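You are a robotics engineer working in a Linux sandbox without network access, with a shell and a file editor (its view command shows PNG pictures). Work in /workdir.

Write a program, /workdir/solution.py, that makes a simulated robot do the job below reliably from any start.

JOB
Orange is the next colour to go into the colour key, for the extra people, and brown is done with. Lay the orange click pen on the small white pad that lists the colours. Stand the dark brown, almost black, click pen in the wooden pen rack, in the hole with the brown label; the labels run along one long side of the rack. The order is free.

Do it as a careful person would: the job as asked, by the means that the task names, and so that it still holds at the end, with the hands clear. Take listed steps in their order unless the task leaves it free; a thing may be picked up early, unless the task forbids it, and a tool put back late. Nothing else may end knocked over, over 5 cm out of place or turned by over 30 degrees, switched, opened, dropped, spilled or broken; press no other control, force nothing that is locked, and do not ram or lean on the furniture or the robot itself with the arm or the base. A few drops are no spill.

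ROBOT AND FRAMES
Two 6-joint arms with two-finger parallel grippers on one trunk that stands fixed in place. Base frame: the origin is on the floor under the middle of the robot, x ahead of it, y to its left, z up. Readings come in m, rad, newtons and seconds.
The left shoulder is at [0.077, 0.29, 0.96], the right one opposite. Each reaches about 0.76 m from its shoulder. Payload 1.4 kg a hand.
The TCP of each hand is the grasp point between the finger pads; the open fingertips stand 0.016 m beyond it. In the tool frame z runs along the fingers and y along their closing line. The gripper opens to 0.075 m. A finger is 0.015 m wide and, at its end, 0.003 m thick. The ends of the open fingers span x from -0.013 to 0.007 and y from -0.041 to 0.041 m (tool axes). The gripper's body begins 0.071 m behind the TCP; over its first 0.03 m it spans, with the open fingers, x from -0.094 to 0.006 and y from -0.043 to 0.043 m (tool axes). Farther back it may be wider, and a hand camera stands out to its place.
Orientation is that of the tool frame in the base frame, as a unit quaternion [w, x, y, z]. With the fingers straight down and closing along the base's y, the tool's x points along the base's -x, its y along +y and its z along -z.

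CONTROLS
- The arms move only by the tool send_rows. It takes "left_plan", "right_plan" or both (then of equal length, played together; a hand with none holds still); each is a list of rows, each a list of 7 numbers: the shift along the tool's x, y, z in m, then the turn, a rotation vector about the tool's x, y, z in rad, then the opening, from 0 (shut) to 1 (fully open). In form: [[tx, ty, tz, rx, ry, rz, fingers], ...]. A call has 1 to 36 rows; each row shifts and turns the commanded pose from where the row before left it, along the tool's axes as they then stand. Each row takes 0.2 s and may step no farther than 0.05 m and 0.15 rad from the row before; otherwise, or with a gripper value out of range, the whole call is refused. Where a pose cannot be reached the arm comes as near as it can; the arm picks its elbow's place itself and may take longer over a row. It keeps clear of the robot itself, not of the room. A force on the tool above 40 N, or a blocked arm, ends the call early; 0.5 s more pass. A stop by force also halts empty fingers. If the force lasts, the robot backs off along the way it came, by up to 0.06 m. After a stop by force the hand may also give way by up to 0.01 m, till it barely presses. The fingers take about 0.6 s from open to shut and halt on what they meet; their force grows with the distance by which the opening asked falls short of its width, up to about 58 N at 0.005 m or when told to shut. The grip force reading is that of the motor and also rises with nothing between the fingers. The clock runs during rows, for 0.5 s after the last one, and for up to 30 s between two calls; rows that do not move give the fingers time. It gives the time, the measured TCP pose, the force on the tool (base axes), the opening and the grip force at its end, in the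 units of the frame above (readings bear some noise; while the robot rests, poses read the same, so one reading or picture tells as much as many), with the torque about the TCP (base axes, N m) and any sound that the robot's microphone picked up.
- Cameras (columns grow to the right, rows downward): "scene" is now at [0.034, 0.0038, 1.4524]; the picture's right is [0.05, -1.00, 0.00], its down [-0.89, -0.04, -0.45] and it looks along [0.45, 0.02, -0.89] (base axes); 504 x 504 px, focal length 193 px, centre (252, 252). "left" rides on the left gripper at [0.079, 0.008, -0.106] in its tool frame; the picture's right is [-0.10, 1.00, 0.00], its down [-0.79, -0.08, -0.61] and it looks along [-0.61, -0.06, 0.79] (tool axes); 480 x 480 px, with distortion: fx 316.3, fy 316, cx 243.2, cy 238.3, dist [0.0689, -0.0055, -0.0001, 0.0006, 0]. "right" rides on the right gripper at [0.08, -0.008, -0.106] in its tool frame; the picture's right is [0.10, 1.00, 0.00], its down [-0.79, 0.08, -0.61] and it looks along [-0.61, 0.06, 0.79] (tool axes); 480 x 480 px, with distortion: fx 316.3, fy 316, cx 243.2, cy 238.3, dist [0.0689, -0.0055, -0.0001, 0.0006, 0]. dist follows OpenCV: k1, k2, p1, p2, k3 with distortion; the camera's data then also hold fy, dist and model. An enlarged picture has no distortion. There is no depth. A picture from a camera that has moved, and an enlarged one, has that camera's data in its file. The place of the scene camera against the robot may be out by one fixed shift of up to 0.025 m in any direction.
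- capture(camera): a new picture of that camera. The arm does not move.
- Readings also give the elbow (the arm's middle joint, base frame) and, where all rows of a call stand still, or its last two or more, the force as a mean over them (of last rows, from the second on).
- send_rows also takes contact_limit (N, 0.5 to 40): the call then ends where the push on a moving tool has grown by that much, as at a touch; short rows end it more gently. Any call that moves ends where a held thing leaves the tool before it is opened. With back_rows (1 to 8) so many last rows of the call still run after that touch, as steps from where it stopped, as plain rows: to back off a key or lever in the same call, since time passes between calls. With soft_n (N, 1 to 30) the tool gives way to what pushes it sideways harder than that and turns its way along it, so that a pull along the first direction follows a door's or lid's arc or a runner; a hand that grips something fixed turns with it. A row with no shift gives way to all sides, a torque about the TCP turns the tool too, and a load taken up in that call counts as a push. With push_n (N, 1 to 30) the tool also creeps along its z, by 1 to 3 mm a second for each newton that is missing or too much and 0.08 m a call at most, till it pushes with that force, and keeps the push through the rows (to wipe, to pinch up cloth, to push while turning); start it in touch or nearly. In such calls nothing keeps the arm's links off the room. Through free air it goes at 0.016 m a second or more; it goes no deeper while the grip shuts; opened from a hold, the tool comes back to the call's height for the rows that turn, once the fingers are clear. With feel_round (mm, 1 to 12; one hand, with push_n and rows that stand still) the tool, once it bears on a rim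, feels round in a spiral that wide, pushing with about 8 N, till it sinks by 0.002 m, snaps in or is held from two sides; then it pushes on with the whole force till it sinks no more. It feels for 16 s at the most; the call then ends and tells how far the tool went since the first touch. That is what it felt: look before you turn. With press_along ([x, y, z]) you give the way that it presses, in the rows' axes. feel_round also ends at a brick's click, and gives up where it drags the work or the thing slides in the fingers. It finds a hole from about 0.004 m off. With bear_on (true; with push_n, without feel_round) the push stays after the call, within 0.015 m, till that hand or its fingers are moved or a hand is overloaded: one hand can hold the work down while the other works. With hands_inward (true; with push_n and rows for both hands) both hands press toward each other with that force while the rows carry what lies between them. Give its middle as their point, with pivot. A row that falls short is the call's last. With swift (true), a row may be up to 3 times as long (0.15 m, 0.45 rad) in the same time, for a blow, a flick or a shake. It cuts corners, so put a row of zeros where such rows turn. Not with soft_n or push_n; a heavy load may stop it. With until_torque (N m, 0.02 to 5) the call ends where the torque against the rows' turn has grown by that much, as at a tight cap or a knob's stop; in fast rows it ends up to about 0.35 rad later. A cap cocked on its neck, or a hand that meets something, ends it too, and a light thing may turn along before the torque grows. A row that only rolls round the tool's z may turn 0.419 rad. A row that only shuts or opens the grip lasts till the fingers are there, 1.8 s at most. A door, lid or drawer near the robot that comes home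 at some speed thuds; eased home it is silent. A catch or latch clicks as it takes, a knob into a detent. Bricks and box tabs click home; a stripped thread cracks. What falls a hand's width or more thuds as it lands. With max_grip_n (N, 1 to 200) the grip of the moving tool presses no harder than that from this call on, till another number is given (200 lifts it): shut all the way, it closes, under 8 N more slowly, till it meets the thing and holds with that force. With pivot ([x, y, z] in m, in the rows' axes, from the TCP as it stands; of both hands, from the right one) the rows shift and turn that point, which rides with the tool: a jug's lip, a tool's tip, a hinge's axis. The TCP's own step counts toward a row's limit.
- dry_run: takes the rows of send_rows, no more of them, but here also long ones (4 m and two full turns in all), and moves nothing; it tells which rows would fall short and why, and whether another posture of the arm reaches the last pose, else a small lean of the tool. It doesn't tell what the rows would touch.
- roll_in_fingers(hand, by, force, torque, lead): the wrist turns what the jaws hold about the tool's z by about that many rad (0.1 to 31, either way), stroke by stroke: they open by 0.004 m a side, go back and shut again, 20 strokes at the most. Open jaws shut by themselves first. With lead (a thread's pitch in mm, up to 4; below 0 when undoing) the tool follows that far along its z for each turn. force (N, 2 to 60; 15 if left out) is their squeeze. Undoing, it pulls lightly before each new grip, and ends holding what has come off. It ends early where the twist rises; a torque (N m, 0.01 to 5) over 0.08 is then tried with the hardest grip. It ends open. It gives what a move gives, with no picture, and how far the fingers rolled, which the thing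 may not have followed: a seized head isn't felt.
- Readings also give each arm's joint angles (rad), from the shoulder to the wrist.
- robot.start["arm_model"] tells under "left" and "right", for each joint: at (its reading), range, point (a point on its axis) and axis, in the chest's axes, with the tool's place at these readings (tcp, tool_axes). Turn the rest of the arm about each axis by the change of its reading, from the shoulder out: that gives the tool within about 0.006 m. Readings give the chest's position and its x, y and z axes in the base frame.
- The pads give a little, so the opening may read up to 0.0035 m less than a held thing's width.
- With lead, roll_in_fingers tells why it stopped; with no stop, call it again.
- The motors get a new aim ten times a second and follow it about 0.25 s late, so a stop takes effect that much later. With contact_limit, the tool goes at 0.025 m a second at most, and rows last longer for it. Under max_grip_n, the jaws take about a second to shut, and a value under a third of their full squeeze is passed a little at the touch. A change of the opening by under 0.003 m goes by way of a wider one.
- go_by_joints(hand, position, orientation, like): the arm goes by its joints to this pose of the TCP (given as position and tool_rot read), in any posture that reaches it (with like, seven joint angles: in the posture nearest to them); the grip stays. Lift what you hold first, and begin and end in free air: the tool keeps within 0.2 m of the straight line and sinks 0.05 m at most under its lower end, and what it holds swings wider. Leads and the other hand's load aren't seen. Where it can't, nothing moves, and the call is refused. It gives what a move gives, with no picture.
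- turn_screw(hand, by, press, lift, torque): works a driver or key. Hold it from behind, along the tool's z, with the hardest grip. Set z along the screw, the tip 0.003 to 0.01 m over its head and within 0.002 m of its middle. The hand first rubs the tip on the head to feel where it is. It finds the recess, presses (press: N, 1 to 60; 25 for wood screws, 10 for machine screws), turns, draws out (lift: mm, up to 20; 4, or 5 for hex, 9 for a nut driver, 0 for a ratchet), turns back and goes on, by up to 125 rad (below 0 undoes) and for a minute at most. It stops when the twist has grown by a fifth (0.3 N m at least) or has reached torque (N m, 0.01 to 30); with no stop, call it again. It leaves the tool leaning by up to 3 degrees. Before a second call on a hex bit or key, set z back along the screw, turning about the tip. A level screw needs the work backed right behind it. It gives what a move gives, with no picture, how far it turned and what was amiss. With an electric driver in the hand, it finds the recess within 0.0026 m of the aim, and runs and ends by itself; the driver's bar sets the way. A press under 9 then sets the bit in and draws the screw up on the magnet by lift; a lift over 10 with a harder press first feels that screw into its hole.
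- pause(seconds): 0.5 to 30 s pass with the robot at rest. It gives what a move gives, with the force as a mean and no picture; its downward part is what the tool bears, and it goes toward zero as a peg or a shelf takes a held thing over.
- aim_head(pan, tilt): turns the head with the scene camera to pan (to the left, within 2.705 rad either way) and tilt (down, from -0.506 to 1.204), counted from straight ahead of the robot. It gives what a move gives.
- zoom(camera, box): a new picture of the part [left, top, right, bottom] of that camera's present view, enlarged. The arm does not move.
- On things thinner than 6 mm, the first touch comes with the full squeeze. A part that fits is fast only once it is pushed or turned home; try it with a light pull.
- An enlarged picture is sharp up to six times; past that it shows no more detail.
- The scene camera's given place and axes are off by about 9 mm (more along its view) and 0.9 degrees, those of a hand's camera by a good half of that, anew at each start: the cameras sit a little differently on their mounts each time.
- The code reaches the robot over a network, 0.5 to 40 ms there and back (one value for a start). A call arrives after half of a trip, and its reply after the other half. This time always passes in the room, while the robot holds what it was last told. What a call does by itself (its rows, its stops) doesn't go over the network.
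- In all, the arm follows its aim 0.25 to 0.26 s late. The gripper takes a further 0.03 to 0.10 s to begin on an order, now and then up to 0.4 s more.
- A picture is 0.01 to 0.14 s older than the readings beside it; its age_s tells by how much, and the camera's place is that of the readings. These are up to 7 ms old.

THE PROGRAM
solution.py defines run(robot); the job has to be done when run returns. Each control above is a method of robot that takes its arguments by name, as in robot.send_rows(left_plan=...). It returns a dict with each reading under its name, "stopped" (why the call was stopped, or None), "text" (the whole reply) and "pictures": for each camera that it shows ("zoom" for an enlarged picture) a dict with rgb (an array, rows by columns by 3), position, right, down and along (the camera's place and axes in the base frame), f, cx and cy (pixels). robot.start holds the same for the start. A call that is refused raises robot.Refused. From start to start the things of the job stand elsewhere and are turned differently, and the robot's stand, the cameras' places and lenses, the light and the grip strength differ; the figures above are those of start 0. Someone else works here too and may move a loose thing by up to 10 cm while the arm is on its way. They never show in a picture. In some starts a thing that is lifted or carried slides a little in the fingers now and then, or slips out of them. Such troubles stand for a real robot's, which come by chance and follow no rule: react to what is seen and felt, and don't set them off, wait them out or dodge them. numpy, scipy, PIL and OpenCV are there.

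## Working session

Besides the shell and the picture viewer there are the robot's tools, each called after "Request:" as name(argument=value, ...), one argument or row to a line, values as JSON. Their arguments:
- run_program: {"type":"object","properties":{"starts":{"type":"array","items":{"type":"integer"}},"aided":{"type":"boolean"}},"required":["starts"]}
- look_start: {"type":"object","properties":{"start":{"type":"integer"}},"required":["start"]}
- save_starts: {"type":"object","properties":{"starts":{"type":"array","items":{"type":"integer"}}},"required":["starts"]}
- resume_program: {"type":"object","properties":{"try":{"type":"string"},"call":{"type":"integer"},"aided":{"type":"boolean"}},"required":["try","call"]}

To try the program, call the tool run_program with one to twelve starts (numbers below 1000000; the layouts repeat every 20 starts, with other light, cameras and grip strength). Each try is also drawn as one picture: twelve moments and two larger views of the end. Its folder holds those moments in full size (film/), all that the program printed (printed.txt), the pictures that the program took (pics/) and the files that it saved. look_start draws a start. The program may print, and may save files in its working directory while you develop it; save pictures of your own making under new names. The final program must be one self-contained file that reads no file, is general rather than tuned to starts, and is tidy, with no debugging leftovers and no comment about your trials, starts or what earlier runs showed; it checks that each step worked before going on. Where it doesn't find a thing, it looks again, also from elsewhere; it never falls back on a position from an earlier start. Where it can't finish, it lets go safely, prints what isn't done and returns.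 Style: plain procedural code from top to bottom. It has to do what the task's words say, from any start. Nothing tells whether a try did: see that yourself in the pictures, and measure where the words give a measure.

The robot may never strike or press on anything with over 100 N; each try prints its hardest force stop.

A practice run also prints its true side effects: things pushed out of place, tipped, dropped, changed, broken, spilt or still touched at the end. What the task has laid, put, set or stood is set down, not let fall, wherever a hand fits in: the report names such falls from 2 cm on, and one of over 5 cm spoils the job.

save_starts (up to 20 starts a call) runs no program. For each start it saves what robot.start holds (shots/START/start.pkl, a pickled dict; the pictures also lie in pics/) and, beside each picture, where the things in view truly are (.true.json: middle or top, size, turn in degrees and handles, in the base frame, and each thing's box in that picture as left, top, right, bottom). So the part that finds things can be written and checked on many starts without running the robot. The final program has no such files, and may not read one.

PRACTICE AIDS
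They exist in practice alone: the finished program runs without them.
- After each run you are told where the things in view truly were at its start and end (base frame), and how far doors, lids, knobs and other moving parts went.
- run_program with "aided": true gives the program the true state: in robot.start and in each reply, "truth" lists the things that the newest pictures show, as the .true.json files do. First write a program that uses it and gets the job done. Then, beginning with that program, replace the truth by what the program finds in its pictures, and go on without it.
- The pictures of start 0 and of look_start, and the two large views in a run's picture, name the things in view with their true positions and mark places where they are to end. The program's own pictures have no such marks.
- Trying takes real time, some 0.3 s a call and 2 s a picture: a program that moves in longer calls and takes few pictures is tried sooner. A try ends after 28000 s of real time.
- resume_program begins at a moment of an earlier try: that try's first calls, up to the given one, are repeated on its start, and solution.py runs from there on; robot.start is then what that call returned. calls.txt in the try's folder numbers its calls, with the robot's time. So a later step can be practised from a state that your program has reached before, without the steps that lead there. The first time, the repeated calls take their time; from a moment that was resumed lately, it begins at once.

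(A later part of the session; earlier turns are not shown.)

View /workdir/dev/t.png

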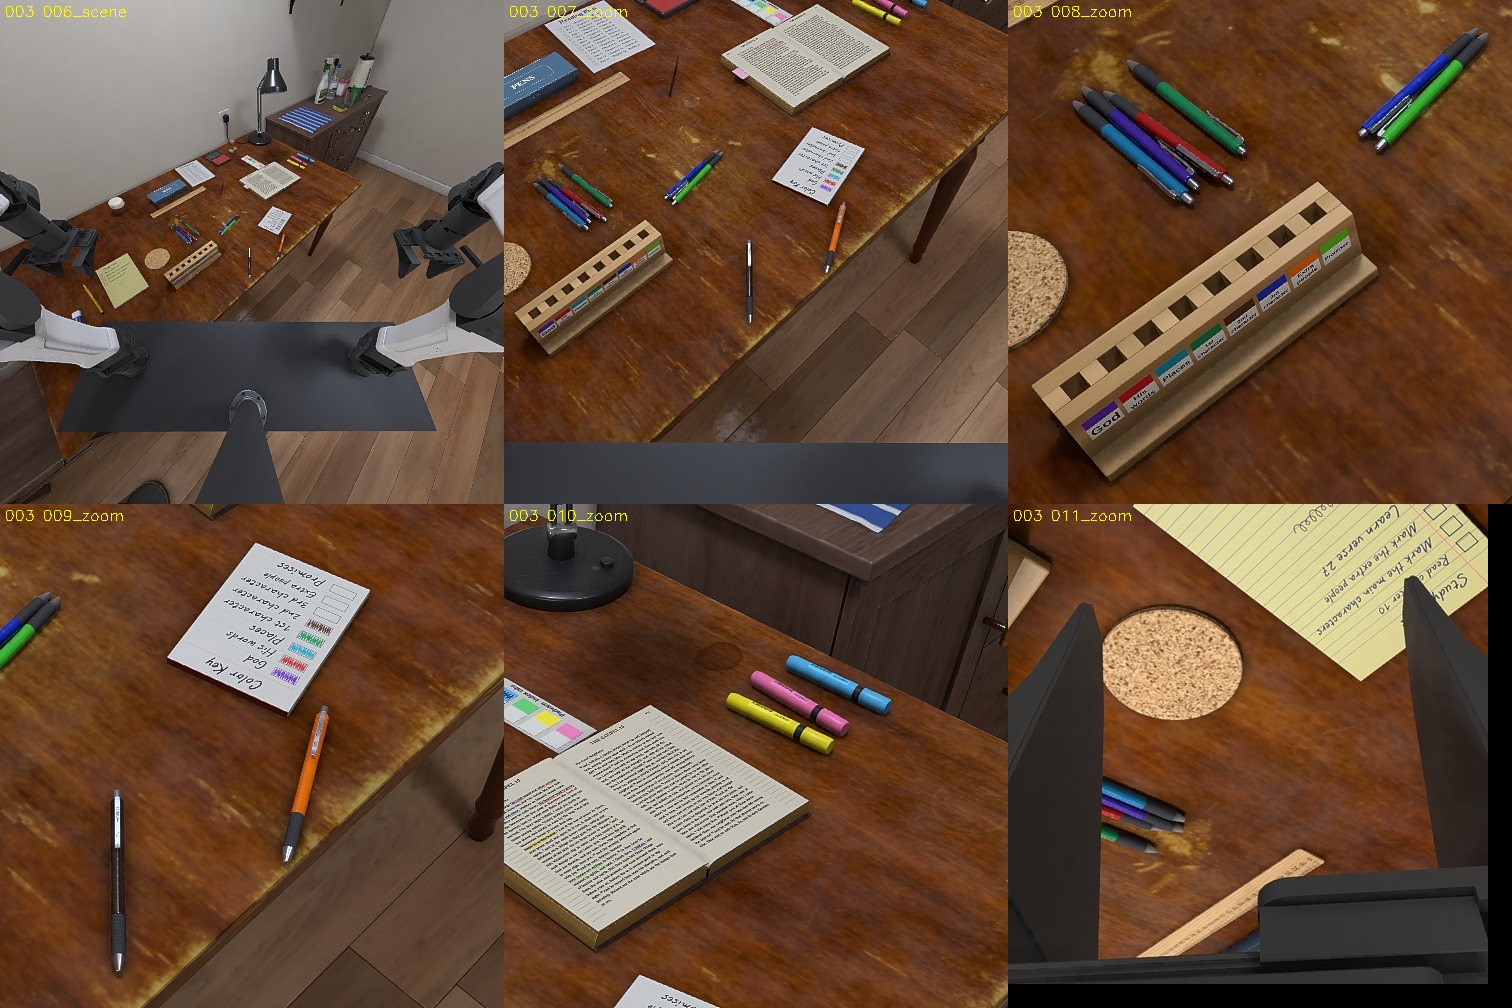

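```bash
cd /workdir; cat > dev/kin.py <<'E'
import numpy as np
from scipy.spatial.transform import Rotation as Rot
def rot(axis,a):
    return Rot.from_rotvec(np.asarray(axis,float)*a).as_matrix()
def Rx(a): c,s=np.cos(a),np.sin(a); return np.array([[1,0,0],[0,c,-s],[0,s,c]])
def Ry(a): c,s=np.cos(a),np.sin(a); return np.array([[c,0,s],[0,1,0],[-s,0,c]])
def Rz(a): c,s=np.cos(a),np.sin(a); return np.array([[c,-s,0],[s,c,0],[0,0,1]])
def make_arm(start,hand):
    m=start['arm_model'][hand]; P=np.array(m['point'])+start['chest position']; A=np.array(m['axis']); q=np.array(m['at'])
    sign=np.sign(A[0,2]); az=sign*q[0]; out=np.array([np.cos(az),np.sin(az),0])
    up,fore=P[3]-P[1],P[4]-P[3]
    R=np.array(m['tool_axes']); tcp=np.array(m['tcp'])+start['chest position']
    t=np.linalg.lstsq(np.c_[A[5],-A[6]],P[6]-P[5],rcond=None)[0]; W=P[5]+t[0]*A[5]
    lim=np.array(m['range'])[[0,1,3,4,5,6]]
    return dict(sign=sign,base=np.array([P[0,0],P[0,1],P[1,2]]),r0=(P[1]-P[0])@out,l1=np.linalg.norm(up),l2=np.linalg.norm(fore),
        bend=np.arctan2(fore@out,fore[2])-q[1]-q[3],l3=np.linalg.norm(W-P[4]),tool=R.T@(tcp-W),lim=lim)
def fk(a,q):
    s=a['sign'];Z=Rz(s*q[0]);d=lambda t:Z@np.array([np.sin(t),0,np.cos(t)])
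    sh=a['base']+Z[:,0]*a['r0'];el=sh+a['l1']*d(q[1]);w5=el+a['l2']*d(q[1]+q[2]+a['bend']);th=q[1]+q[2]+q[3]
    W=w5+a['l3']*d(th);R=Z@Ry(th)@Rx(s*(q[4]-np.pi/2))@Rz(s*q[5])
    return W+R@a['tool'],R,(sh,el,w5,W)
def ik(a,p,R):
    s=a['sign'];W=p-R@a['tool']-a['base'];az=np.arctan2(W[1],W[0]);M=Rz(-az)@R
    b=np.arcsin(np.clip(-M[1,2],-1,1));th=np.arctan2(M[0,2],M[2,2])%(2*np.pi);c=np.arctan2(M[1,0],M[1,1])
    r=np.hypot(W[0],W[1])-a['r0']-a['l3']*np.sin(th);z=W[2]-a['l3']*np.cos(th)
    k=(r*r+z*z-a['l1']**2-a['l2']**2)/(2*a['l1']*a['l2'])
    if abs(k)>=1: return None
    e=np.arccos(k);q2=np.arctan2(r,z)-np.arctan2(a['l2']*np.sin(e),a['l1']+a['l2']*k)
    return np.array([s*az,q2,e-a['bend'],th-q2-e+a['bend'],s*b+np.pi/2,s*c])
def margin(a,q):
    if q is None: return -9
    m=np.minimum(q-a['lim'][:,0],a['lim'][:,1]-q)
    m[2]=min(m[2],q[2]+a['bend']-0.15)
    return m.min()
def pose(r,h):
    q=r[h+'_tool_rot']; return np.array(r[h+'_position']),Rot.from_quat(list(q[1:])+[q[0]]).as_matrix()
E
cat > dev/feas.py <<'E'
import pickle,json,sys;sys.path.insert(0,'dev')
from kin import *
np.set_printoptions(precision=4,suppress=True,linewidth=200)
for s in (0,2,6):
  d=pickle.load(open(f'shots/{s}/start.pkl','rb'))
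  for h in('left','right'):
    a=make_arm(d,h);q=np.array(d[h+'_joint angles'])[[0,1,3,4,5,6]];p,R=pose(d,h)
    p2,R2,_=fk(a,q);print(h,{k:v for k,v in a.items() if k!='lim'} if s==0 else '',p2-p,Rot.from_matrix(R2.T@R).as_rotvec(),ik(a,p,R)-q)
arms={h:make_arm(d,h) for h in('left','right')}
def frame(dirv,back,flip,t):
    # dirv: tip direction, back: unit vector from pen toward the hand
    z=-back*np.cos(t)+dirv*np.sin(t);x=flip*(dirv*np.cos(t)+back*np.sin(t));return np.c_[x,np.cross(z,x),z]
t=np.radians(25)
for hole in([0.412,0.21],[0.306,0.175],[0.377,0.104],[0.377,0.246]):
  print('hole',hole)
  for h in arms:
    for flip in(1,-1):
        line=''
        for az in range(-180,180,15):
            b=np.array([np.cos(np.radians(az)),np.sin(np.radians(az)),0]);R=frame(np.array([0,0,-1.]),b,flip,t)
            m=min(margin(arms[h],ik(arms[h],np.r_[hole,z]-0.012*R[:,2],R)) for z in(0.853,0.93))
            line+=f'{az}:{m:.2f} ' if m>0.05 else ''
        print('  ',h,flip,line)
for pen in([0.3,0.05],[0.3,-0.09],[0.5,0.03],[0.38,-0.13]):
  print('pen',pen)
  for h in arms:
    for flip in(1,-1):
        line=''
        for az in range(-180,180,10):
            dv=np.array([np.cos(np.radians(az)),np.sin(np.radians(az)),0]);R=frame(dv,np.array([0,0,1.]),flip,t)
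            m=min(margin(arms[h],ik(arms[h],np.r_[pen,z]-0.015*dv-0.012*R[:,2],R)) for z in(0.765,0.83))
            line+='#' if m>0.2 else '+' if m>0.08 else '.'
        print(f'   {h:6}{flip:3}',line)
E
python3 dev/feas.py
```

```text
left {'sign': np.float64(-1.0), 'base': array([0.06  , 0.2999, 0.9599]), 'r0': np.float64(0.019996879123931374), 'l1': np.float64(0.2639600916805418), 'l2': np.float64(0.25222858680173427), 'bend': np.float64(-0.240412237651368), 'l3': np.float64(0.0739791930676728), 'tool': array([ 0.0423, -0.    ,  0.1667])} [ 0.0018 -0.0002 -0.0006] [ 0.0014 -0.001  -0.    ] [ 0.0017 -0.008   0.0078 -0.0013 -0.0007  0.0017]
right {'sign': np.float64(1.0), 'base': array([ 0.06  , -0.3001,  0.9599]), 'r0': np.float64(0.019991882736697685), 'l1': np.float64(0.26398168497075697), 'l2': np.float64(0.25229476807892787), 'bend': np.float64(-0.24023970908831283), 'l3': np.float64(0.07399030515297822), 'tool': array([ 0.0433, -0.0001,  0.1665])} [ 0.0011 -0.0001 -0.0003] [0.0003 0.001  0.    ] [ 0.0013 -0.003   0.0031  0.0009 -0.0001  0.0013]
left  [-0.0002 -0.     -0.    ] [-0.0013 -0.     -0.    ] [ 0.0001  0.0012 -0.0018  0.0013  0.0011  0.0001]
right  [ 0.0011  0.0001 -0.0002] [ 0.0001 -0.001  -0.002 ] [ 0.0018 -0.0044  0.0042 -0.0006  0.0006 -0.0002]
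left  [-0.0018 -0.0001  0.0004] [-0.0008  0.0006  0.001 ] [-0.0038  0.006  -0.005  -0.0001  0.0002 -0.0048]
right  [0.0006 0.0001 0.0002] [0.0003 0.0001 0.    ] [ 0.0008 -0.0023  0.0033 -0.0009  0.0002  0.0009]
hole [0.412, 0.21]
   left 1 -180:0.26 -165:0.36 -150:0.55 -135:0.42 -120:0.20 90:0.15 105:0.42 120:0.55 135:0.38 150:0.26 165:0.22 
   left -1 -135:0.40 -120:0.33 90:0.29 105:0.40 
   right 1 -180:0.27 -165:0.76 -150:1.03 -135:1.12 -120:1.11 -105:1.10 -90:0.86 -75:0.55 
   right -1 
hole [0.306, 0.175]
   left 1 -180:0.05 -165:0.26 -150:0.40 90:0.33 105:0.37 120:0.13 
   left -1 -165:0.18 -150:0.42 -135:0.33 75:0.20 90:0.45 105:0.39 
   right 1 -180:0.45 -165:0.62 -150:0.87 -135:0.96 -120:0.90 -105:0.93 -90:0.97 -75:0.70 -60:0.50 -45:0.13 
   right -1 -180:0.17 -45:0.21 
hole [0.377, 0.104]
   left 1 -180:0.42 -165:0.55 -150:0.41 -135:0.14 75:0.26 90:0.43 105:0.57 120:0.39 135:0.29 150:0.26 165:0.30 
   left -1 -150:0.40 -135:0.25 75:0.37 90:0.37 
   right 1 -180:0.55 -165:0.78 -150:0.92 -135:0.85 -120:0.86 -105:0.93 -90:0.76 -75:0.54 -60:0.41 165:0.42 
   right -1 -60:0.40 165:0.38 
hole [0.377, 0.246]
   left 1 -180:0.08 -165:0.17 -150:0.35 -135:0.43 -120:0.26 105:0.40 120:0.46 135:0.29 150:0.14 165:0.07 
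   left -1 -135:0.40 -120:0.45 -105:0.05 90:0.15 105:0.43 120:0.26 
   right 1 -165:0.60 -150:0.91 -135:1.06 -120:1.11 -105:1.06 -90:0.91 -75:0.59 
   right -1 
pen [0.3, 0.05]
   left    1 +########..........########+........
   left   -1 ...+####################............
   right   1 .............+####+..........+####+.
   right  -1 ..............####################+.
pen [0.3, -0.09]
   left    1 ...####...........+###+.............
   left   -1 ..+####################.............
   right   1 +++...+++########+.........+########
   right  -1 ............+###################+...
pen [0.5, 0.03]
   left    1 .......##+...........###............
   left   -1 .......################+............
   right   1 ...............#+...........#+......
   right  -1 ................############+.......
pen [0.38, -0.13]
   left    1 .....+#+...........##...............
   left   -1 ......##############+...............
   right   1 ........+#######..........+######++.
   right  -1 ...........+###################+....
```

```bash
cd /workdir; cat > dev/mot.py <<'E'
import numpy as np,pickle
from kin import *
np.set_printoptions(precision=4,suppress=True,linewidth=200)
DOWN=np.array([[-1.,0,0],[0,1,0],[0,0,-1]])
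class Rec:
    def __init__(s,robot):
        s._r=robot;s.start=robot.start;s.Refused=robot.Refused;s.log=[('start',{},robot.start)];s.last=robot.start
    def __getattr__(s,n):
        def f(**k):
            r=getattr(s._r,n)(**k)
            if 'left_position' in r: s.last=r
            s.log.append((n,k,r));return r
        return f
    def tag(s,t): s.log.append(('tag',t,None))
    def save(s): pickle.dump(s.log,open('log.pkl','wb'))
def rows(p0,R0,p1,R1,g,n=None,step=0.04):
    rv=Rot.from_matrix(R0.T@R1).as_rotvec()
    n=n or int(max(1,np.ceil(np.linalg.norm(p1-p0)/step),np.ceil(np.linalg.norm(rv)/0.13)))
    out=[];R=R0
    for i in range(n):
        out.append([*map(float,R.T@(p1-p0)/n),*map(float,rv/n),g]); R=R@Rot.from_rotvec(rv/n).as_matrix()
    return out
def brief(r,h): 
    p,R=pose(r,h);print(r['time_s'],p,np.degrees(Rot.from_matrix(R@DOWN.T).as_rotvec()).round(1),r[h+'_wrist_force'],r[h+'_width'],r[h+'_grip_force'],r['stopped'])
E
cat > solution.py <<'E'
import sys;sys.path.insert(0,'/workdir/dev')
from mot import *
def run(robot):
    robot=Rec(robot)
    r=robot.start
    pl,Rl=pose(r,'left');pr,Rr=pose(r,'right')
    r=robot.send_rows(left_plan=rows(pl,Rl,np.array([0.25,0.45,1.0]),Rl,1,10),right_plan=rows(pr,Rr,np.array([0.45,-0.06,0.86]),DOWN,0,10)); brief(r,'right')
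    for ax in range(3):
        for sg in(1,-1):
            print('axis',ax,sg)
            for i in range(6):
                row=[0,0,0,0,0,0,0];row[ax]=sg*0.001
                r=robot.send_rows(right_plan=[row]);brief(r,'right')
    print('big')
    for ax in range(3):
        for sg in(1,-1):
            row=[0,0,0,0,0,0,0];row[ax]=sg*0.01
            r=robot.send_rows(right_plan=[row]);brief(r,'right')
    print('touch')
    r=robot.send_rows(right_plan=[[0,0,0.03,0,0,0,0]]*2);brief(r,'right')
    for i in range(3):
        r=robot.send_rows(right_plan=[[0,0,0.002,0,0,0,0]]*25,contact_limit=4);brief(r,'right');print(r['text'])
        for j in range(2):
            r=robot.send_rows(right_plan=[[0,0,0,0,0,0,0]]*2);brief(r,'right')
        for j in range(8):
            r=robot.send_rows(right_plan=[[0,0,-0.001,0,0,0,0]]);brief(r,'right')
        r=robot.send_rows(right_plan=[[0,0,-0.01,0,0,0,0]]);brief(r,'right')
    robot.save()
E
```

```text
(no output)
```

Request:
run_program(
  starts=[0],
)

```text
start 0: the program ran to its end; ended at 64 s after 80 calls; force stops 0; side effects: none; picture: runs/004_start0/film.png
truly, at the start (base frame, m): orange click pen middle [0.498, -0.135, 0.765], turned 164.0 degrees; color key pad middle [0.655, -0.121, 0.763], turned 59.0 degrees; brown click pen middle [0.418, -0.001, 0.765], turned -179.0 degrees; brown rack hole top [0.412, 0.21, 0.77], turned -45.0 degrees; pen rack middle [0.403, 0.219, 0.789], turned -45.0 degrees; orange pen clip middle [0.541, -0.148, 0.772], turned to -0.0 degrees (shut 0.0, open 9.0); brown pen clip middle [0.462, 0.0, 0.772], turned to -0.0 degrees (shut 0.0, open 9.0); brown pen button middle [0.482, 0.0, 0.765], slid to -0.0 (shut 0.0, open 0.008); lime green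 pen button middle [0.574, 0.121, 0.765], slid to -0.0 (shut 0.0, open 0.008); blue pen button middle [0.587, 0.134, 0.765], slid to 0.0035 (shut 0.0, open 0.008); blue pen clip middle [0.595, 0.119, 0.769], turned to -0.0 degrees (shut 0.0, open 9.0); lime green pen clip middle [0.594, 0.116, 0.765], turned to -0.0 degrees (shut 0.0, open 9.0); coaster middle [0.438, 0.382, 0.763], turned -45.0 degrees; lime green click pen middle [0.627, 0.085, 0.765], turned -34.0 degrees; blue click pen middle [0.635, 0.097, 0.765], turned -37.0 degrees; notepad middle [0.347, 0.495, 0.763], turned -48.0 degrees
truly, at the end (base frame, m): orange click pen middle [0.498, -0.135, 0.765], turned 164.0 degrees; color key pad middle [0.655, -0.121, 0.763], turned 59.0 degrees; brown click pen middle [0.418, -0.001, 0.765], turned -179.0 degrees; brown rack hole top [0.412, 0.21, 0.77], turned -45.0 degrees; brown pen clip middle [0.462, 0.0, 0.772], turned to -0.0 degrees (shut 0.0, open 9.0); brown pen button middle [0.482, 0.0, 0.765], slid to -0.0 (shut 0.0, open 0.008); orange pen clip middle [0.541, -0.148, 0.772], turned to -0.0 degrees (shut 0.0, open 9.0); orange pen button middle [0.56, -0.153, 0.765], slid to -0.0 (shut 0.0, open 0.008); lime green pen button middle [0.574, 0.121, 0.765], slid to -0.0 (shut 0.0, open 0.008); lime green click pen middle [0.627, 0.085, 0.765], turned -34.0 degrees; lime green pen clip middle [0.594, 0.116, 0.765], turned to -0.0 degrees (shut 0.0, open 9.0); blue pen clip middle [0.595, 0.119, 0.769], turned to -0.0 degrees (shut 0.0, open 9.0); blue click pen middle [0.635, 0.097, 0.765], turned -37.0 degrees; notepad middle [0.347, 0.495, 0.763], turned -48.0 degrees; yellow pencil middle [0.264, 0.568, 0.763], turned 48.0 degrees; eraser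 middle [0.191, 0.587, 0.766], turned 35.0 degrees
truly, parts that move: orange pen clip turns from 0 (shut) to 9 (open) degrees: -0 at the start, -0 to -0 on the way, -0 at the end; brown pen clip turns from 0 (shut) to 9 (open) degrees: -0 at the start, -0 to -0 on the way, -0 at the end; brown pen button slides from 0 (shut) to 8 (open) mm: -0 at the start, -0 to -0 on the way, -0 at the end; lime green pen button slides from 0 (shut) to 8 (open) mm: -0 at the start, -0 to -0 on the way, -0 at the end; blue pen button slides from 0 (shut) to 8 (open) mm: 3.5 at the start, 3.5 to 3.5 on the way, 3.5 at the end; blue pen clip turns from 0 (shut) to 9 (open) degrees: -0 at the start, -0 to -0 on the way, -0 at the end; lime green pen clip turns from 0 (shut) to 9 (open) degrees: -0 at the start, -0 to -0 on the way, -0 at the end; orange pen button slides from 0 (shut) to 8 (open) mm: -0 at the start, -0 to -0 on the way, -0 at the end
[0.5 0.  0. ] [-2.4, -1.9, -0.1] 0.0 40.7 None
51.1 [ 0.4476 -0.0581  0.8114] [0.5 0.  0. ] [-1.7, -1.1, -1.3] 0.0 40.5 None
51.9 [ 0.4487 -0.0574  0.8142] [ 0.5 -0.1 -0.1] [1.1, 0.6, -1.5] 0.0 40.9 None
52.6 [ 0.4478 -0.0578  0.8143] [0.5 0.  0. ] [-1.6, -1.4, -0.9] 0.0 40.3 None
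53.3 [ 0.4486 -0.0584  0.815 ] [ 0.5  0.  -0.1] [3.6, 1.7, -1.7] 0.0 40.4 None
54.0 [ 0.4471 -0.0584  0.8216] [0.1 0.3 0. ] [-0.3, 0.0, -1.8] 0.0 39.8 None
55.2 [ 0.4469 -0.058   0.8208] [0.2 0.3 0. ] [1.3, 0.1, 0.1] 0.0 40.3 stopped in row 3 (right hand): the force on the tool changed by as much as was asked; the commanded pose now lies on the row's line, as far along as the tool got
time_s: 55.2
left_position: [0.2468, 0.4491, 0.9986]
left_tool_rot: [0.003, -0.003, 1.0, 0.008]
left_wrist_force: [-0.9, -0.4, -0.2]
left_ft_torque: [-0.01, 0.01, 0.03]
left_width: 0.0752
left_grip_force: 0.1
left_joint angles: [-0.567, 0.0, 0.0, 1.752, 1.377, 1.581, -0.562]
left_elbow: [0.0768, 0.3095, 1.2256]
right_position: [0.4469, -0.058, 0.8208]
right_tool_rot: [-0.003, 0.0, 1.0, 0.002]
right_wrist_force: [1.3, 0.1, 0.1]
right_ft_torque: [0.03, -0.01, -0.01]
right_width: 0.0
right_grip_force: 40.3
right_joint angles: [0.51, 1.026, 0.0, 0.929, 1.192, 1.564, 0.51]
right_elbow: [0.2764, -0.1803, 1.097]
right joints allow a turn about the tool's z of: [1.571, -2.618]
chest position: [-0.0, -0.0001, 0.9599]
chest axes: [[1.0, 0.0, 0.0], [0.0, 1.0, 0.0], [0.0, 0.0, 1.0]]
head pan, tilt: [0.047, 1.101]
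stopped in row 3 (right hand): the force on the tool changed by as much as was asked; the commanded pose now lies on the row's line, as far along as the tool got
56.1 [ 0.4469 -0.058   0.8208] [0.2 0.3 0. ] [0.4, 0.2, 0.3] 0.0 40.6 None
57.1 [ 0.4469 -0.058   0.8208] [0.2 0.3 0. ] [0.5, -1.0, -0.4] 0.0 40.8 None
57.8 [ 0.4468 -0.058   0.8209] [0.2 0.3 0. ] [-1.8, -0.6, 0.0] 0.0 40.5 None
58.5 [ 0.4465 -0.0582  0.821 ] [0.1 0.5 0. ] [-0.9, -1.4, -0.4] 0.0 40.6 None
59.3 [ 0.4459 -0.0582  0.8223] [0.1 0.6 0. ] [0.7, -0.5, -0.4] 0.0 40.8 None
60.0 [ 0.4456 -0.0588  0.8228] [0.  0.7 0. ] [-4.6, -2.5, -1.2] 0.0 40.2 None
60.7 [ 0.4457 -0.0587  0.8229] [0.  0.7 0. ] [-3.8, -2.1, -0.8] 0.0 40.5 None
61.5 [ 0.4451 -0.0587  0.8232] [0.  0.8 0. ] [-2.0, -0.8, -0.9] 0.0 40.2 None
62.2 [ 0.4454 -0.0584  0.8247] [0.  0.8 0. ] [-8.1, -4.4, -1.0] 0.0 40.0 None
62.9 [ 0.4464 -0.0583  0.8265] [0.1 0.6 0. ] [-3.7, -1.5, -1.3] 0.0 39.9 None
63.8 [ 0.4438 -0.0588  0.8322] [-0.3  1.1  0.1] [-7.1, -5.0, -2.0] 0.0 40.5 None
```

```bash
cd /workdir; grep -v -E '^(left_|right_|chest|head|time_s)' $(ls -d runs/* | tail -1)/printed.txt | cut -c1-260
```

```text
2.6 [ 0.4491 -0.0604  0.863 ] [ 0.6 -0.3  0.1] [-11.8, -8.1, -2.7] 0.0 40.0 None
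axis 0 1
3.3 [ 0.4494 -0.0602  0.8631] [ 0.6 -0.3  0.1] [-5.8, -3.4, -0.7] 0.0 40.5 None
4.0 [ 0.4489 -0.0602  0.8622] [ 0.6 -0.3  0.1] [2.8, 1.0, 1.9] 0.0 40.5 None
4.8 [ 0.4489 -0.0602  0.8622] [ 0.6 -0.3  0.1] [3.0, 1.4, 1.2] 0.0 40.4 None
5.5 [ 0.4465 -0.0615  0.8591] [0.2 0.3 0.1] [3.7, 0.7, 1.5] 0.0 40.3 None
6.2 [ 0.4457 -0.062   0.857 ] [0.1 0.5 0.1] [5.2, 2.5, -0.2] 0.0 40.3 None
6.9 [ 0.444  -0.0615  0.8555] [0.  0.7 0.1] [5.9, 2.6, -0.7] 0.0 40.0 None
axis 0 -1
7.7 [ 0.444  -0.0615  0.8555] [0.  0.8 0.1] [5.8, 2.8, 0.4] 0.0 40.8 None
8.4 [ 0.4448 -0.0618  0.8567] [0.1 0.6 0.1] [-6.7, -4.3, -1.9] 0.0 40.4 None
9.1 [ 0.4459 -0.0617  0.8578] [0.2 0.3 0. ] [-9.7, -6.2, -1.5] 0.0 39.8 None
9.9 [ 0.4484 -0.0599  0.8628] [ 0.5 -0.2  0.1] [-5.4, -3.3, -1.3] 0.0 40.3 None
10.6 [ 0.4487 -0.0597  0.8629] [ 0.6 -0.3  0.1] [-6.6, -4.3, -1.8] 0.0 40.7 None
11.3 [ 0.4498 -0.0592  0.8633] [ 0.6 -0.5  0. ] [-6.5, -3.7, -1.3] 0.0 40.4 None
axis 1 1
12.1 [ 0.4501 -0.0587  0.864 ] [ 0.6 -0.2  0. ] [-9.5, -5.2, -1.7] 0.0 40.6 None
12.8 [ 0.4505 -0.0583  0.8638] [ 0.6 -0.3  0.1] [-7.8, -3.9, -1.1] 0.0 40.3 None
13.5 [ 0.4506 -0.0577  0.8639] [ 0.6 -0.3  0.1] [-5.7, -4.0, -1.5] 0.0 40.4 None
14.3 [ 0.4514 -0.0565  0.8635] [ 0.6 -0.3  0. ] [-6.6, -5.7, -1.1] 0.0 39.6 None
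15.0 [ 0.4515 -0.0564  0.8635] [ 0.6 -0.3  0.1] [-6.4, -4.3, -1.4] 0.0 40.0 None
15.7 [ 0.4509 -0.0553  0.8636] [ 0.6 -0.3  0.1] [-3.7, -2.4, 0.0] 0.0 40.4 None
axis 1 -1
16.4 [ 0.4507 -0.0555  0.8636] [ 0.6 -0.3  0.1] [-5.4, -3.7, -0.7] 0.0 40.2 None
17.2 [ 0.4509 -0.0557  0.8636] [ 0.6 -0.3  0. ] [-0.9, -0.5, 0.0] 0.0 40.3 None
17.9 [ 0.4506 -0.0567  0.8621] [ 0.5 -0.2  0. ] [7.0, 3.4, 2.4] 0.0 40.6 None
18.6 [ 0.4506 -0.0574  0.8617] [ 0.5 -0.1 -0.1] [2.6, 1.4, 0.5] 0.0 40.3 None
19.4 [ 0.4506 -0.0574  0.8617] [ 0.5 -0.1 -0.1] [3.5, 1.4, 1.3] 0.0 40.9 None
20.1 [ 0.4489 -0.0592  0.8592] [ 0.2  0.5 -0.2] [-3.1, -1.1, -0.3] 0.0 40.9 None
axis 2 1
20.8 [ 0.449  -0.0588  0.8574] [ 0.2  0.5 -0.1] [4.6, 2.7, 1.4] 0.0 40.1 None
21.6 [ 0.4493 -0.0586  0.8572] [ 0.2  0.3 -0.1] [4.2, 1.3, 0.7] 0.0 40.0 None
22.3 [ 0.4498 -0.0583  0.857 ] [ 0.3  0.2 -0.1] [2.8, 1.0, 0.4] 0.0 40.8 None
23.0 [ 0.4478 -0.0592  0.8526] [ 0.   0.7 -0.1] [-2.3, -1.5, -1.3] 0.0 40.3 None
23.8 [ 0.4489 -0.0588  0.8521] [ 0.1  0.3 -0.1] [5.3, 2.5, 1.7] 0.0 40.2 None
24.5 [ 0.4491 -0.0586  0.8518] [ 0.2  0.3 -0.1] [5.1, 2.3, -0.4] 0.0 40.3 None
axis 2 -1
25.2 [ 0.4488 -0.0587  0.8518] [ 0.1  0.3 -0.1] [1.7, 0.5, -0.7] 0.0 41.0 None
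25.9 [ 0.4485 -0.0592  0.853 ] [ 0.1  0.5 -0.1] [-3.6, -2.5, -0.8] 0.0 40.6 None
26.7 [ 0.4482 -0.0594  0.8533] [ 0.1  0.6 -0.2] [-2.7, -1.6, -1.2] 0.0 40.7 None
27.4 [ 0.4479 -0.0598  0.8533] [ 0.   0.6 -0.2] [-1.6, -1.0, -2.0] 0.0 40.5 None
28.1 [ 0.448  -0.0598  0.8533] [ 0.   0.6 -0.2] [-2.2, -0.8, -1.3] 0.0 40.1 None
28.9 [ 0.4477 -0.0596  0.8545] [ 0.   0.7 -0.1] [-3.1, -0.6, -1.5] 0.0 40.2 None
big
29.6 [ 0.4393 -0.0616  0.855 ] [-0.1  0.8  0. ] [9.8, 5.0, 0.9] 0.0 40.5 None
30.3 [ 0.4499 -0.0579  0.8665] [ 0.9 -0.9 -0.1] [-9.1, -5.9, -0.8] 0.0 40.2 None
31.1 [ 0.4504 -0.0511  0.8639] [ 0.6 -0.5  0. ] [2.3, 0.5, -0.1] 0.0 40.3 None
31.9 [ 0.4461 -0.0573  0.8525] [-0.2  1.   0.1] [11.3, 7.5, 0.3] 0.0 41.1 None
32.8 [ 0.4466 -0.0583  0.8456] [-0.1  0.9 -0.1] [-2.4, -0.7, -0.7] 0.0 40.1 None
33.5 [ 0.4459 -0.0589  0.8536] [-0.2  1.  -0.1] [-8.4, -4.5, -1.7] 0.0 41.1 None
touch
34.5 [ 0.4501 -0.0566  0.8066] [ 0.7 -0.6 -0.1] [2.4, 2.1, 2.0] 0.0 40.6 None
35.5 [ 0.4503 -0.0563  0.8059] [ 0.8 -0.6 -0.1] [-0.2, -0.6, 0.0] 0.0 40.4 stopped in row 2 (right hand): the force on the tool changed by as much as was asked; the commanded pose now lies on the row's line, as far along as the tool got
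right joints allow a turn about the tool's z of: [1.571, -2.618]
stopped in row 2 (right hand): the force on the tool changed by as much as was asked; the commanded pose now lies on the row's line, as far along as the tool got
36.4 [ 0.4503 -0.0563  0.8059] [ 0.8 -0.6 -0.1] [-0.4, 0.3, 0.7] 0.0 40.7 None
37.4 [ 0.4503 -0.0563  0.8059] [ 0.8 -0.6 -0.1] [0.3, -0.6, 0.0] 0.0 40.2 None
38.1 [ 0.4494 -0.0567  0.806 ] [ 0.7 -0.5 -0.1] [-4.3, -2.8, -0.9] 0.0 40.1 None
38.8 [ 0.4492 -0.0568  0.8062] [ 0.6 -0.3 -0.1] [-2.7, -1.4, -0.6] 0.0 39.8 None
39.5 [ 0.4489 -0.057   0.8064] [ 0.6 -0.3 -0.1] [-1.6, 0.2, -1.6] 0.0 40.0 None
40.3 [ 0.4489 -0.057   0.8063] [ 0.6 -0.3 -0.1] [-1.9, -0.6, -0.5] 0.0 40.2 None
41.0 [ 0.4482 -0.0572  0.8064] [ 0.5 -0.2  0. ] [-2.3, -0.9, -0.8] 0.0 40.3 None
41.7 [ 0.448  -0.0579  0.8068] [ 0.5 -0.1 -0.1] [-1.8, -0.6, -1.4] 0.0 40.3 None
42.5 [ 0.448  -0.0579  0.8068] [ 0.5 -0.1 -0.1] [-2.1, -1.3, -1.3] 0.0 40.3 None
43.2 [ 0.4475 -0.0581  0.8074] [ 0.5  0.1 -0.1] [-2.7, -0.3, -1.7] 0.0 40.5 None
43.9 [ 0.4466 -0.0587  0.8135] [0.2 0.3 0. ] [3.0, 1.8, -1.4] 0.0 40.3 None
45.6 [ 0.4491 -0.0573  0.8134] [ 0.5 -0.2 -0.1] [-5.2, -2.5, -1.3] 0.0 40.8 stopped in row 6 (right hand): the force on the tool changed by as much as was asked; the commanded pose now lies on the row's line, as far along as the tool got
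right joints allow a turn about the tool's z of: [1.571, -2.618]
stopped in row 6 (right hand): the force on the tool changed by as much as was asked; the commanded pose now lies on the row's line, as far along as the tool got
46.5 [ 0.4498 -0.0569  0.8109] [ 0.6 -0.3  0. ] [4.3, 2.1, 0.1] 0.0 40.3 None
47.5 [ 0.4498 -0.0569  0.8109] [ 0.6 -0.3  0. ] [2.7, 2.6, 0.0] 0.0 40.3 None
48.2 [ 0.4494 -0.0564  0.8112] [ 0.6 -0.3  0. ] [4.7, 3.2, -0.8] 0.0 40.4 None
48.9 [ 0.449  -0.0572  0.8105] [ 0.5 -0.3  0. ] [4.5, 2.1, -0.4] 0.0 40.4 None
49.7 [ 0.4482 -0.0575  0.8109] [ 0.5 -0.1  0. ] [0.8, -0.4, -0.8] 0.0 40.8 None
50.4 [ 0.4475 -0.0581  0.8113] [0.5 0.  0. ] [-2.4, -1.9, -0.1] 0.0 40.7 None
51.1 [ 0.4476 -0.0581  0.8114] [0.5 0.  0. ] [-1.7, -1.1, -1.3] 0.0 40.5 None
51.9 [ 0.4487 -0.0574  0.8142] [ 0.5 -0.1 -0.1] [1.1, 0.6, -1.5] 0.0 40.9 None
52.6 [ 0.4478 -0.0578  0.8143] [0.5 0.  0. ] [-1.6, -1.4, -0.9] 0.0 40.3 None
53.3 [ 0.4486 -0.0584  0.815 ] [ 0.5  0.  -0.1] [3.6, 1.7, -1.7] 0.0 40.4 None
54.0 [ 0.4471 -0.0584  0.8216] [0.1 0.3 0. ] [-0.3, 0.0, -1.8] 0.0 39.8 None
55.2 [ 0.4469 -0.058   0.8208] [0.2 0.3 0. ] [1.3, 0.1, 0.1] 0.0 40.3 stopped in row 3 (right hand): the force on the tool changed by as much as was asked; the commanded pose now lies on the row's line, as far along as the tool got
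right joints allow a turn about the tool's z of: [1.571, -2.618]
stopped in row 3 (right hand): the force on the tool changed by as much as was asked; the commanded pose now lies on the row's line, as far along as the tool got
56.1 [ 0.4469 -0.058   0.8208] [0.2 0.3 0. ] [0.4, 0.2, 0.3] 0.0 40.6 None
57.1 [ 0.4469 -0.058   0.8208] [0.2 0.3 0. ] [0.5, -1.0, -0.4] 0.0 40.8 None
57.8 [ 0.4468 -0.058   0.8209] [0.2 0.3 0. ] [-1.8, -0.6, 0.0] 0.0 40.5 None
58.5 [ 0.4465 -0.0582  0.821 ] [0.1 0.5 0. ] [-0.9, -1.4, -0.4] 0.0 40.6 None
59.3 [ 0.4459 -0.0582  0.8223] [0.1 0.6 0. ] [0.7, -0.5, -0.4] 0.0 40.8 None
60.0 [ 0.4456 -0.0588  0.8228] [0.  0.7 0. ] [-4.6, -2.5, -1.2] 0.0 40.2 None
60.7 [ 0.4457 -0.0587  0.8229] [0.  0.7 0. ] [-3.8, -2.1, -0.8] 0.0 40.5 None
61.5 [ 0.4451 -0.0587  0.8232] [0.  0.8 0. ] [-2.0, -0.8, -0.9] 0.0 40.2 None
62.2 [ 0.4454 -0.0584  0.8247] [0.  0.8 0. ] [-8.1, -4.4, -1.0] 0.0 40.0 None
62.9 [ 0.4464 -0.0583  0.8265] [0.1 0.6 0. ] [-3.7, -1.5, -1.3] 0.0 39.9 None
63.8 [ 0.4438 -0.0588  0.8322] [-0.3  1.1  0.1] [-7.1, -5.0, -2.0] 0.0 40.5 None
```

```bash
cd /workdir; cat > dev/an1.py <<'E'
import pickle,sys;sys.path.insert(0,'dev')
from mot import *
log=pickle.load(open(sys.argv[1]+'/log.pkl','rb'));st=log[0][2];h='right';a=make_arm(st,h)
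J=[0,1,3,4,5,6]
p,R=pose(st,h);q0=np.array(st[h+'_joint angles'])[J];off=ik(a,p,R)-q0
for n,k,r in log[1:48]:
    for row in k[h+'_plan']:
        p=p+R@row[:3];R=R@Rot.from_rotvec(row[3:6]).as_matrix()
    qc=ik(a,p,R)-off;q=np.array(r[h+'_joint angles'])[J]
    print(((qc-q)*1000).round(0),(q*1000).round(0),((pose(r,h)[0]-p)*1000).round(1),((pose(r,h)[0]-fk(a,q)[0])*1000).round(1),r[h+'_wrist_force'])
E
python3 dev/an1.py runs/004_start0
```

```text
[  1.  24. -31.  17.   5.   2.] [ 504.  986.  834. 1311. 1566.  503.] [-0.9 -0.4  3. ] [-0.6  0.1  0.4] [-11.8, -8.1, -2.7]
[  2.  16. -17.  10.   5.   5.] [ 504.  988.  831. 1312. 1566.  501.] [ 0.4 -0.2  3.1] [-0.6  0.2  0.7] [-5.8, -3.4, -0.7]
[ 3. 10. -7.  5.  5.  4.] [ 504.  988.  833. 1312. 1566.  503.] [ 0.9 -0.2  2.2] [-0.6  0.4  0.2] [2.8, 1.0, 1.9]
[ 4.  4.  4. -0.  5.  5.] [ 504.  988.  833. 1312. 1566.  503.] [ 1.9 -0.2  2.2] [-0.6  0.4  0.2] [3.0, 1.4, 1.2]
[ 5. -4.  3. -4.  5.  6.] [ 504.  990.  845. 1311. 1566.  503.] [ 0.5 -1.5 -0.9] [-0.5  0.5  0.6] [3.7, 0.7, 1.5]
[  6. -10.   5.  -4.   5.   7.] [ 504.  990.  853. 1306. 1566.  503.] [ 0.7 -2.  -3. ] [-0.6  0.4  0.4] [5.2, 2.5, -0.2]
[  5. -15.   9.  -7.   5.   7.] [ 506.  990.  860. 1304. 1566.  504.] [-0.  -1.5 -4.5] [-0.8  0.6  0.5] [5.9, 2.6, -0.7]
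[  4. -10.  -2.  -2.   5.   6.] [ 506.  990.  860. 1304. 1566.  504.] [-1.  -1.5 -4.5] [-0.8  0.6  0.5] [5.8, 2.8, 0.4]
[ 3. -4. -9.  1.  5.  5.] [ 506.  990.  857. 1306. 1566.  504.] [-1.2 -1.8 -3.3] [-0.2  0.2  1. ] [-6.7, -4.3, -1.9]
[  4.   4. -15.   6.   5.   4.] [ 504.  988.  852. 1306. 1566.  504.] [-1.1 -1.7 -2.2] [-0.8  0.4  0.2] [-9.7, -6.2, -1.5]
[ 1. 10. -5.  3.  5.  3.] [ 506.  988.  831. 1314. 1566.  504.] [0.4 0.1 2.8] [-0.7 -0.1  0.3] [-5.4, -3.3, -1.3]
[ -0.  16. -15.   8.   5.   2.] [ 506.  988.  829. 1314. 1566.  504.] [-0.3  0.3  2.9] [-0.8 -0.2  0. ] [-6.6, -4.3, -1.8]
[  1.  13. -10.   5.   5.   1.] [ 504.  997.  813. 1323. 1566.  504.] [-0.2  0.8  3.3] [-0.9  0.7  0.6] [-6.5, -3.7, -1.3]
[ 3. 13. -9.  3.  5.  3.] [ 504. 1000.  805. 1328. 1566.  504.] [0.1 0.3 4. ] [-1.   1.   0.7] [-9.5, -5.2, -1.7]
[ 2. 15. -9.  4.  5.  4.] [ 506. 1002.  799. 1330. 1566.  504.] [ 0.5 -0.3  3.8] [-0.8  0.2 -0. ] [-7.8, -3.9, -1.1]
[  4.  18. -16.   7.   5.   4.] [ 506. 1002.  799. 1330. 1566.  506.] [ 0.6 -0.7  3.9] [-0.7  0.8  0.1] [-5.7, -4.0, -1.5]
[ 4. 10. -4.  3.  5.  6.] [ 508. 1014.  780. 1337. 1566.  506.] [ 1.4 -0.5  3.5] [-0.8  0.4  0.6] [-6.6, -5.7, -1.1]
[  6.  14. -11.   7.   5.   8.] [ 508. 1014.  780. 1337. 1566.  506.] [ 1.5 -1.4  3.5] [-0.7  0.5  0.6] [-6.4, -4.3, -1.4]
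[  4.  17. -16.  10.   5.   5.] [ 511. 1014.  778. 1337. 1566.  510.] [ 0.9 -1.3  3.6] [-1.  -0.   0.2] [-3.7, -2.4, 0.0]
[ 3. 14. -9.  5.  5.  4.] [ 511. 1014.  778. 1339. 1566.  510.] [ 0.7 -0.5  3.6] [-0.8  0.   0.2] [-5.4, -3.7, -0.7]
[ 2. 10. -2.  1.  5.  2.] [ 510. 1014.  778. 1339. 1566.  510.] [0.9 0.3 3.6] [-0.8  0.2  0.2] [-0.9, -0.5, 0.0]
[ 2.  6. -1.  0.  5.  0.] [ 508. 1014.  784. 1337. 1566.  510.] [0.6 0.3 2.1] [-0.8  0.5  0. ] [7.0, 3.4, 2.4]
[ 0.  1.  6. -3.  5.  0.] [ 508. 1016.  784. 1337. 1566.  508.] [0.6 0.6 1.7] [-0.6 -0.1  0.5] [2.6, 1.4, 0.5]
[-1. -3. 12. -6.  5. -1.] [ 508. 1016.  784. 1337. 1566.  508.] [0.6 1.6 1.7] [-0.6 -0.1  0.5] [3.5, 1.4, 1.3]
[-1. -6.  9. -7.  5. -3.] [ 506. 1016.  794. 1335. 1566.  508.] [-1.1  0.8 -0.8] [-1.1 -0.2  0.2] [-3.1, -1.1, -0.3]
[-1. -6.  6. -4.  5. -3.] [ 506. 1016.  801. 1328. 1566.  508.] [-1.   1.2 -1.6] [-1.   0.2  0.2] [4.6, 2.7, 1.4]
[-1. -6. 10. -6.  5. -3.] [ 506. 1016.  801. 1326. 1566.  508.] [-0.7  1.4 -0.8] [-1.2  0.2  0.1] [4.2, 1.3, 0.7]
[-1. -6. 14. -9.  5. -3.] [ 506. 1016.  801. 1325. 1566.  508.] [-0.2  1.7 -0. ] [-0.9  0.4 -0.1] [2.8, 1.0, 0.4]
[-1. -8. -1. -4.  5. -5.] [ 506. 1018.  819. 1316. 1566.  510.] [-2.2  0.8 -3.4] [-0.7  0.6  0.6] [-2.3, -1.5, -1.3]
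[-1. -8.  2. -1.  5. -3.] [ 506. 1018.  820. 1309. 1566.  508.] [-1.1  1.2 -2.9] [-0.9  0.4  0.6] [5.3, 2.5, 1.7]
[-1. -8.  6. -3.  5. -3.] [ 506. 1018.  820. 1307. 1566.  508.] [-0.9  1.4 -2.2] [-1.1  0.4  0.4] [5.1, 2.3, -0.4]
[-1. -8.  2. -1.  5. -3.] [ 506. 1018.  820. 1309. 1566.  508.] [-1.2  1.3 -3.2] [-1.   0.5  0.3] [1.7, 0.5, -0.7]
[-1. -6. -1.  0.  5. -3.] [ 506. 1016.  819. 1312. 1566.  508.] [-1.5  0.8 -3. ] [-1.1  0.1  0.3] [-3.6, -2.5, -0.8]
[-1. -6. -4.  2.  5. -3.] [ 506. 1016.  819. 1314. 1566.  508.] [-1.8  0.6 -3.7] [-0.9  0.1  0.5] [-2.7, -1.6, -1.2]
[-1. -6. -8.  2.  5. -3.] [ 506. 1016.  819. 1318. 1566.  508.] [-2.1  0.2 -4.7] [-0.4  0.2  0.3] [-1.6, -1.0, -2.0]
[ -1.  -6. -12.   6.   5.  -3.] [ 506. 1016.  819. 1318. 1566.  508.] [-2.   0.2 -5.7] [-0.3  0.2  0.3] [-2.2, -0.8, -1.3]
[ -1.  -6. -12.   7.   5.  -3.] [ 506. 1016.  815. 1321. 1566.  508.] [-2.3  0.4 -5.5] [-0.8  0.3  0.6] [-3.1, -0.6, -1.5]
[  4. -12.   1.  -5.   5.   4.] [ 511.  965.  908. 1283. 1566.  511.] [-0.7 -1.6 -5. ] [-0.4  0.5  0.2] [9.8, 5.0, 0.9]
[ -1.  27. -23.  16.   5.  -5.] [ 506.  983.  826. 1312. 1566.  510.] [-0.1  2.1  6.5] [-1.1  0.5  0.8] [-9.1, -5.9, -0.8]
[  4.  19. -19.  10.   5.   4.] [ 518. 1028.  752. 1351. 1566.  518.] [ 0.4 -1.1  3.9] [-1.   0.4  0.6] [2.3, 0.5, -0.1]
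[ -6. -18.   2.  -2.   5.  -5.] [ 511. 1028.  801. 1330. 1566.  510.] [-3.9  2.7 -7.5] [-1.2  0.6  0.5] [11.3, 7.5, 0.3]
[ -5. -10.  -0.  -4.   5.  -5.] [ 510. 1021.  840. 1293. 1566.  510.] [-3.4  1.7 -4.4] [-0.9 -0.   0.3] [-2.4, -0.7, -0.7]
[ -5.  -8. -12.   3.   5.  -5.] [ 510. 1018.  815. 1325. 1566.  510.] [-4.1  1.1 -6.4] [-0.6 -0.1  0.4] [-8.4, -4.5, -1.7]
[-5. 18. -4.  1.  5. -5.] [ 510. 1031.  972. 1122. 1566.  510.] [0.1 3.4 6.6] [-0.9 -0.3  0.1] [2.4, 2.1, 2.0]
[  -5.   92.   55. -130.    7.   -5.] [ 510. 1031.  974. 1119. 1564.  510.] [ 0.3  3.7 55.9] [-0.7 -0.4 -0.1] [-0.2, -0.6, 0.0]
[  -5.   90.   55. -130.    7.   -5.] [ 510. 1033.  974. 1119. 1564.  510.] [ 0.3  3.7 55.9] [-0.4 -0.2  0.8] [-0.4, 0.3, 0.7]
[  -5.   90.   55. -130.    7.   -5.] [ 510. 1033.  974. 1119. 1564.  510.] [ 0.3  3.7 55.9] [-0.4 -0.2  0.8] [0.3, -0.6, 0.0]
```

```bash
cd /workdir; cat >> dev/mot.py <<'E'
J=[0,1,3,4,5,6]
def Q(r,h): return np.array(r[h+'_joint angles'])[J]
def frame(dirv,back,flip,t):
    z=-back*np.cos(t)+dirv*np.sin(t);x=flip*(dirv*np.cos(t)+back*np.sin(t));return np.c_[x,np.cross(z,x),z]
def hdir(az): return np.array([np.cos(az),np.sin(az),0.])
UP=np.array([0,0,1.])
class Bot:
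    def __init__(s,robot):
        s.r=Rec(robot);s.arm={h:make_arm(robot.start,h) for h in('left','right')};s.cmd={h:pose(robot.start,h) for h in s.arm};s.g={h:1.0 for h in s.arm}
    def send(s,h,poses,**k):
        out=[];p,R=s.cmd[h]
        for p1,R1 in poses:
            out+=rows(p,R,p1,R1,s.g[h]);p,R=p1,R1
        for i in range(0,len(out),36):
            r=s.r.send_rows(**{h+'_plan':out[i:i+36]},**k)
            if r['stopped']: print('STOP',r['stopped'])
        s.cmd[h]=(p,R);return r
    def joint(s,h,p,R):
        a=s.arm[h];q0=ik(a,*s.cmd[h]);q1=ik(a,p,R);n=int(np.abs(q1-q0).max()/0.09)+1
        return s.send(h,[fk(a,q0+(q1-q0)*(i+1)/n)[:2] for i in range(n)])
    def grip(s,h,g,**k):
        s.g[h]=g;return s.r.send_rows(**{h+'_plan':[[0,0,0,0,0,0,g]]},**k)
    def zoom_at(s,cam,pic,p,z):
        v=p-pic['position'];u=pic['cx']+pic['f']*(v@pic['right'])/(v@pic['along']);w=pic['cy']+pic['f']*(v@pic['down'])/(v@pic['along'])
        n=pic['rgb'].shape[0];b=int(round(n/z/2));u=int(np.clip(round(u),b,n-b));w=int(np.clip(round(w),b,n-b))
        return s.r.zoom(camera=cam,box=[u-b,w-b,u+b,w+b])
def truth(log,name):
    for n,k,r in log[::-1]:
        if r and 'truth' in r:
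            T=r['truth'];T=T['things'] if isinstance(T,dict) else T
            for t in T:
                if t['name']==name: return t
E
cat > solution.py <<'E'
import sys;sys.path.insert(0,'/workdir/dev')
from mot import *
def run(robot):
    b=Bot(robot);r=b.r
    print(type(robot.start['truth']),str(robot.start['truth'])[:300])
    b.send('left',[(np.array([0.25,0.45,1.0]),DOWN)])
    r.aim_head(pan=0,tilt=1.0);pic=r.capture(camera='scene')['pictures']['scene']
    for R in [frame(-UP,hdir(np.radians(-90)),1,np.radians(25))@Rz(a) for a in(0,np.pi/2,-np.pi/2)]:
        p=np.array([0.35,0.1,1.0]);print(margin(b.arm['right'],ik(b.arm['right'],p,R)))
        b.joint('right',p,R);b.zoom_at('scene',pic,p-0.07*R[:,2],3.5)
    b.grip('right',0.0);b.zoom_at('scene',pic,p-0.02*R[:,2],6);r.capture(camera='right')
    b.grip('right',0.13);r.capture(camera='right')
    r.save()
E
```

```text
(no output)
```

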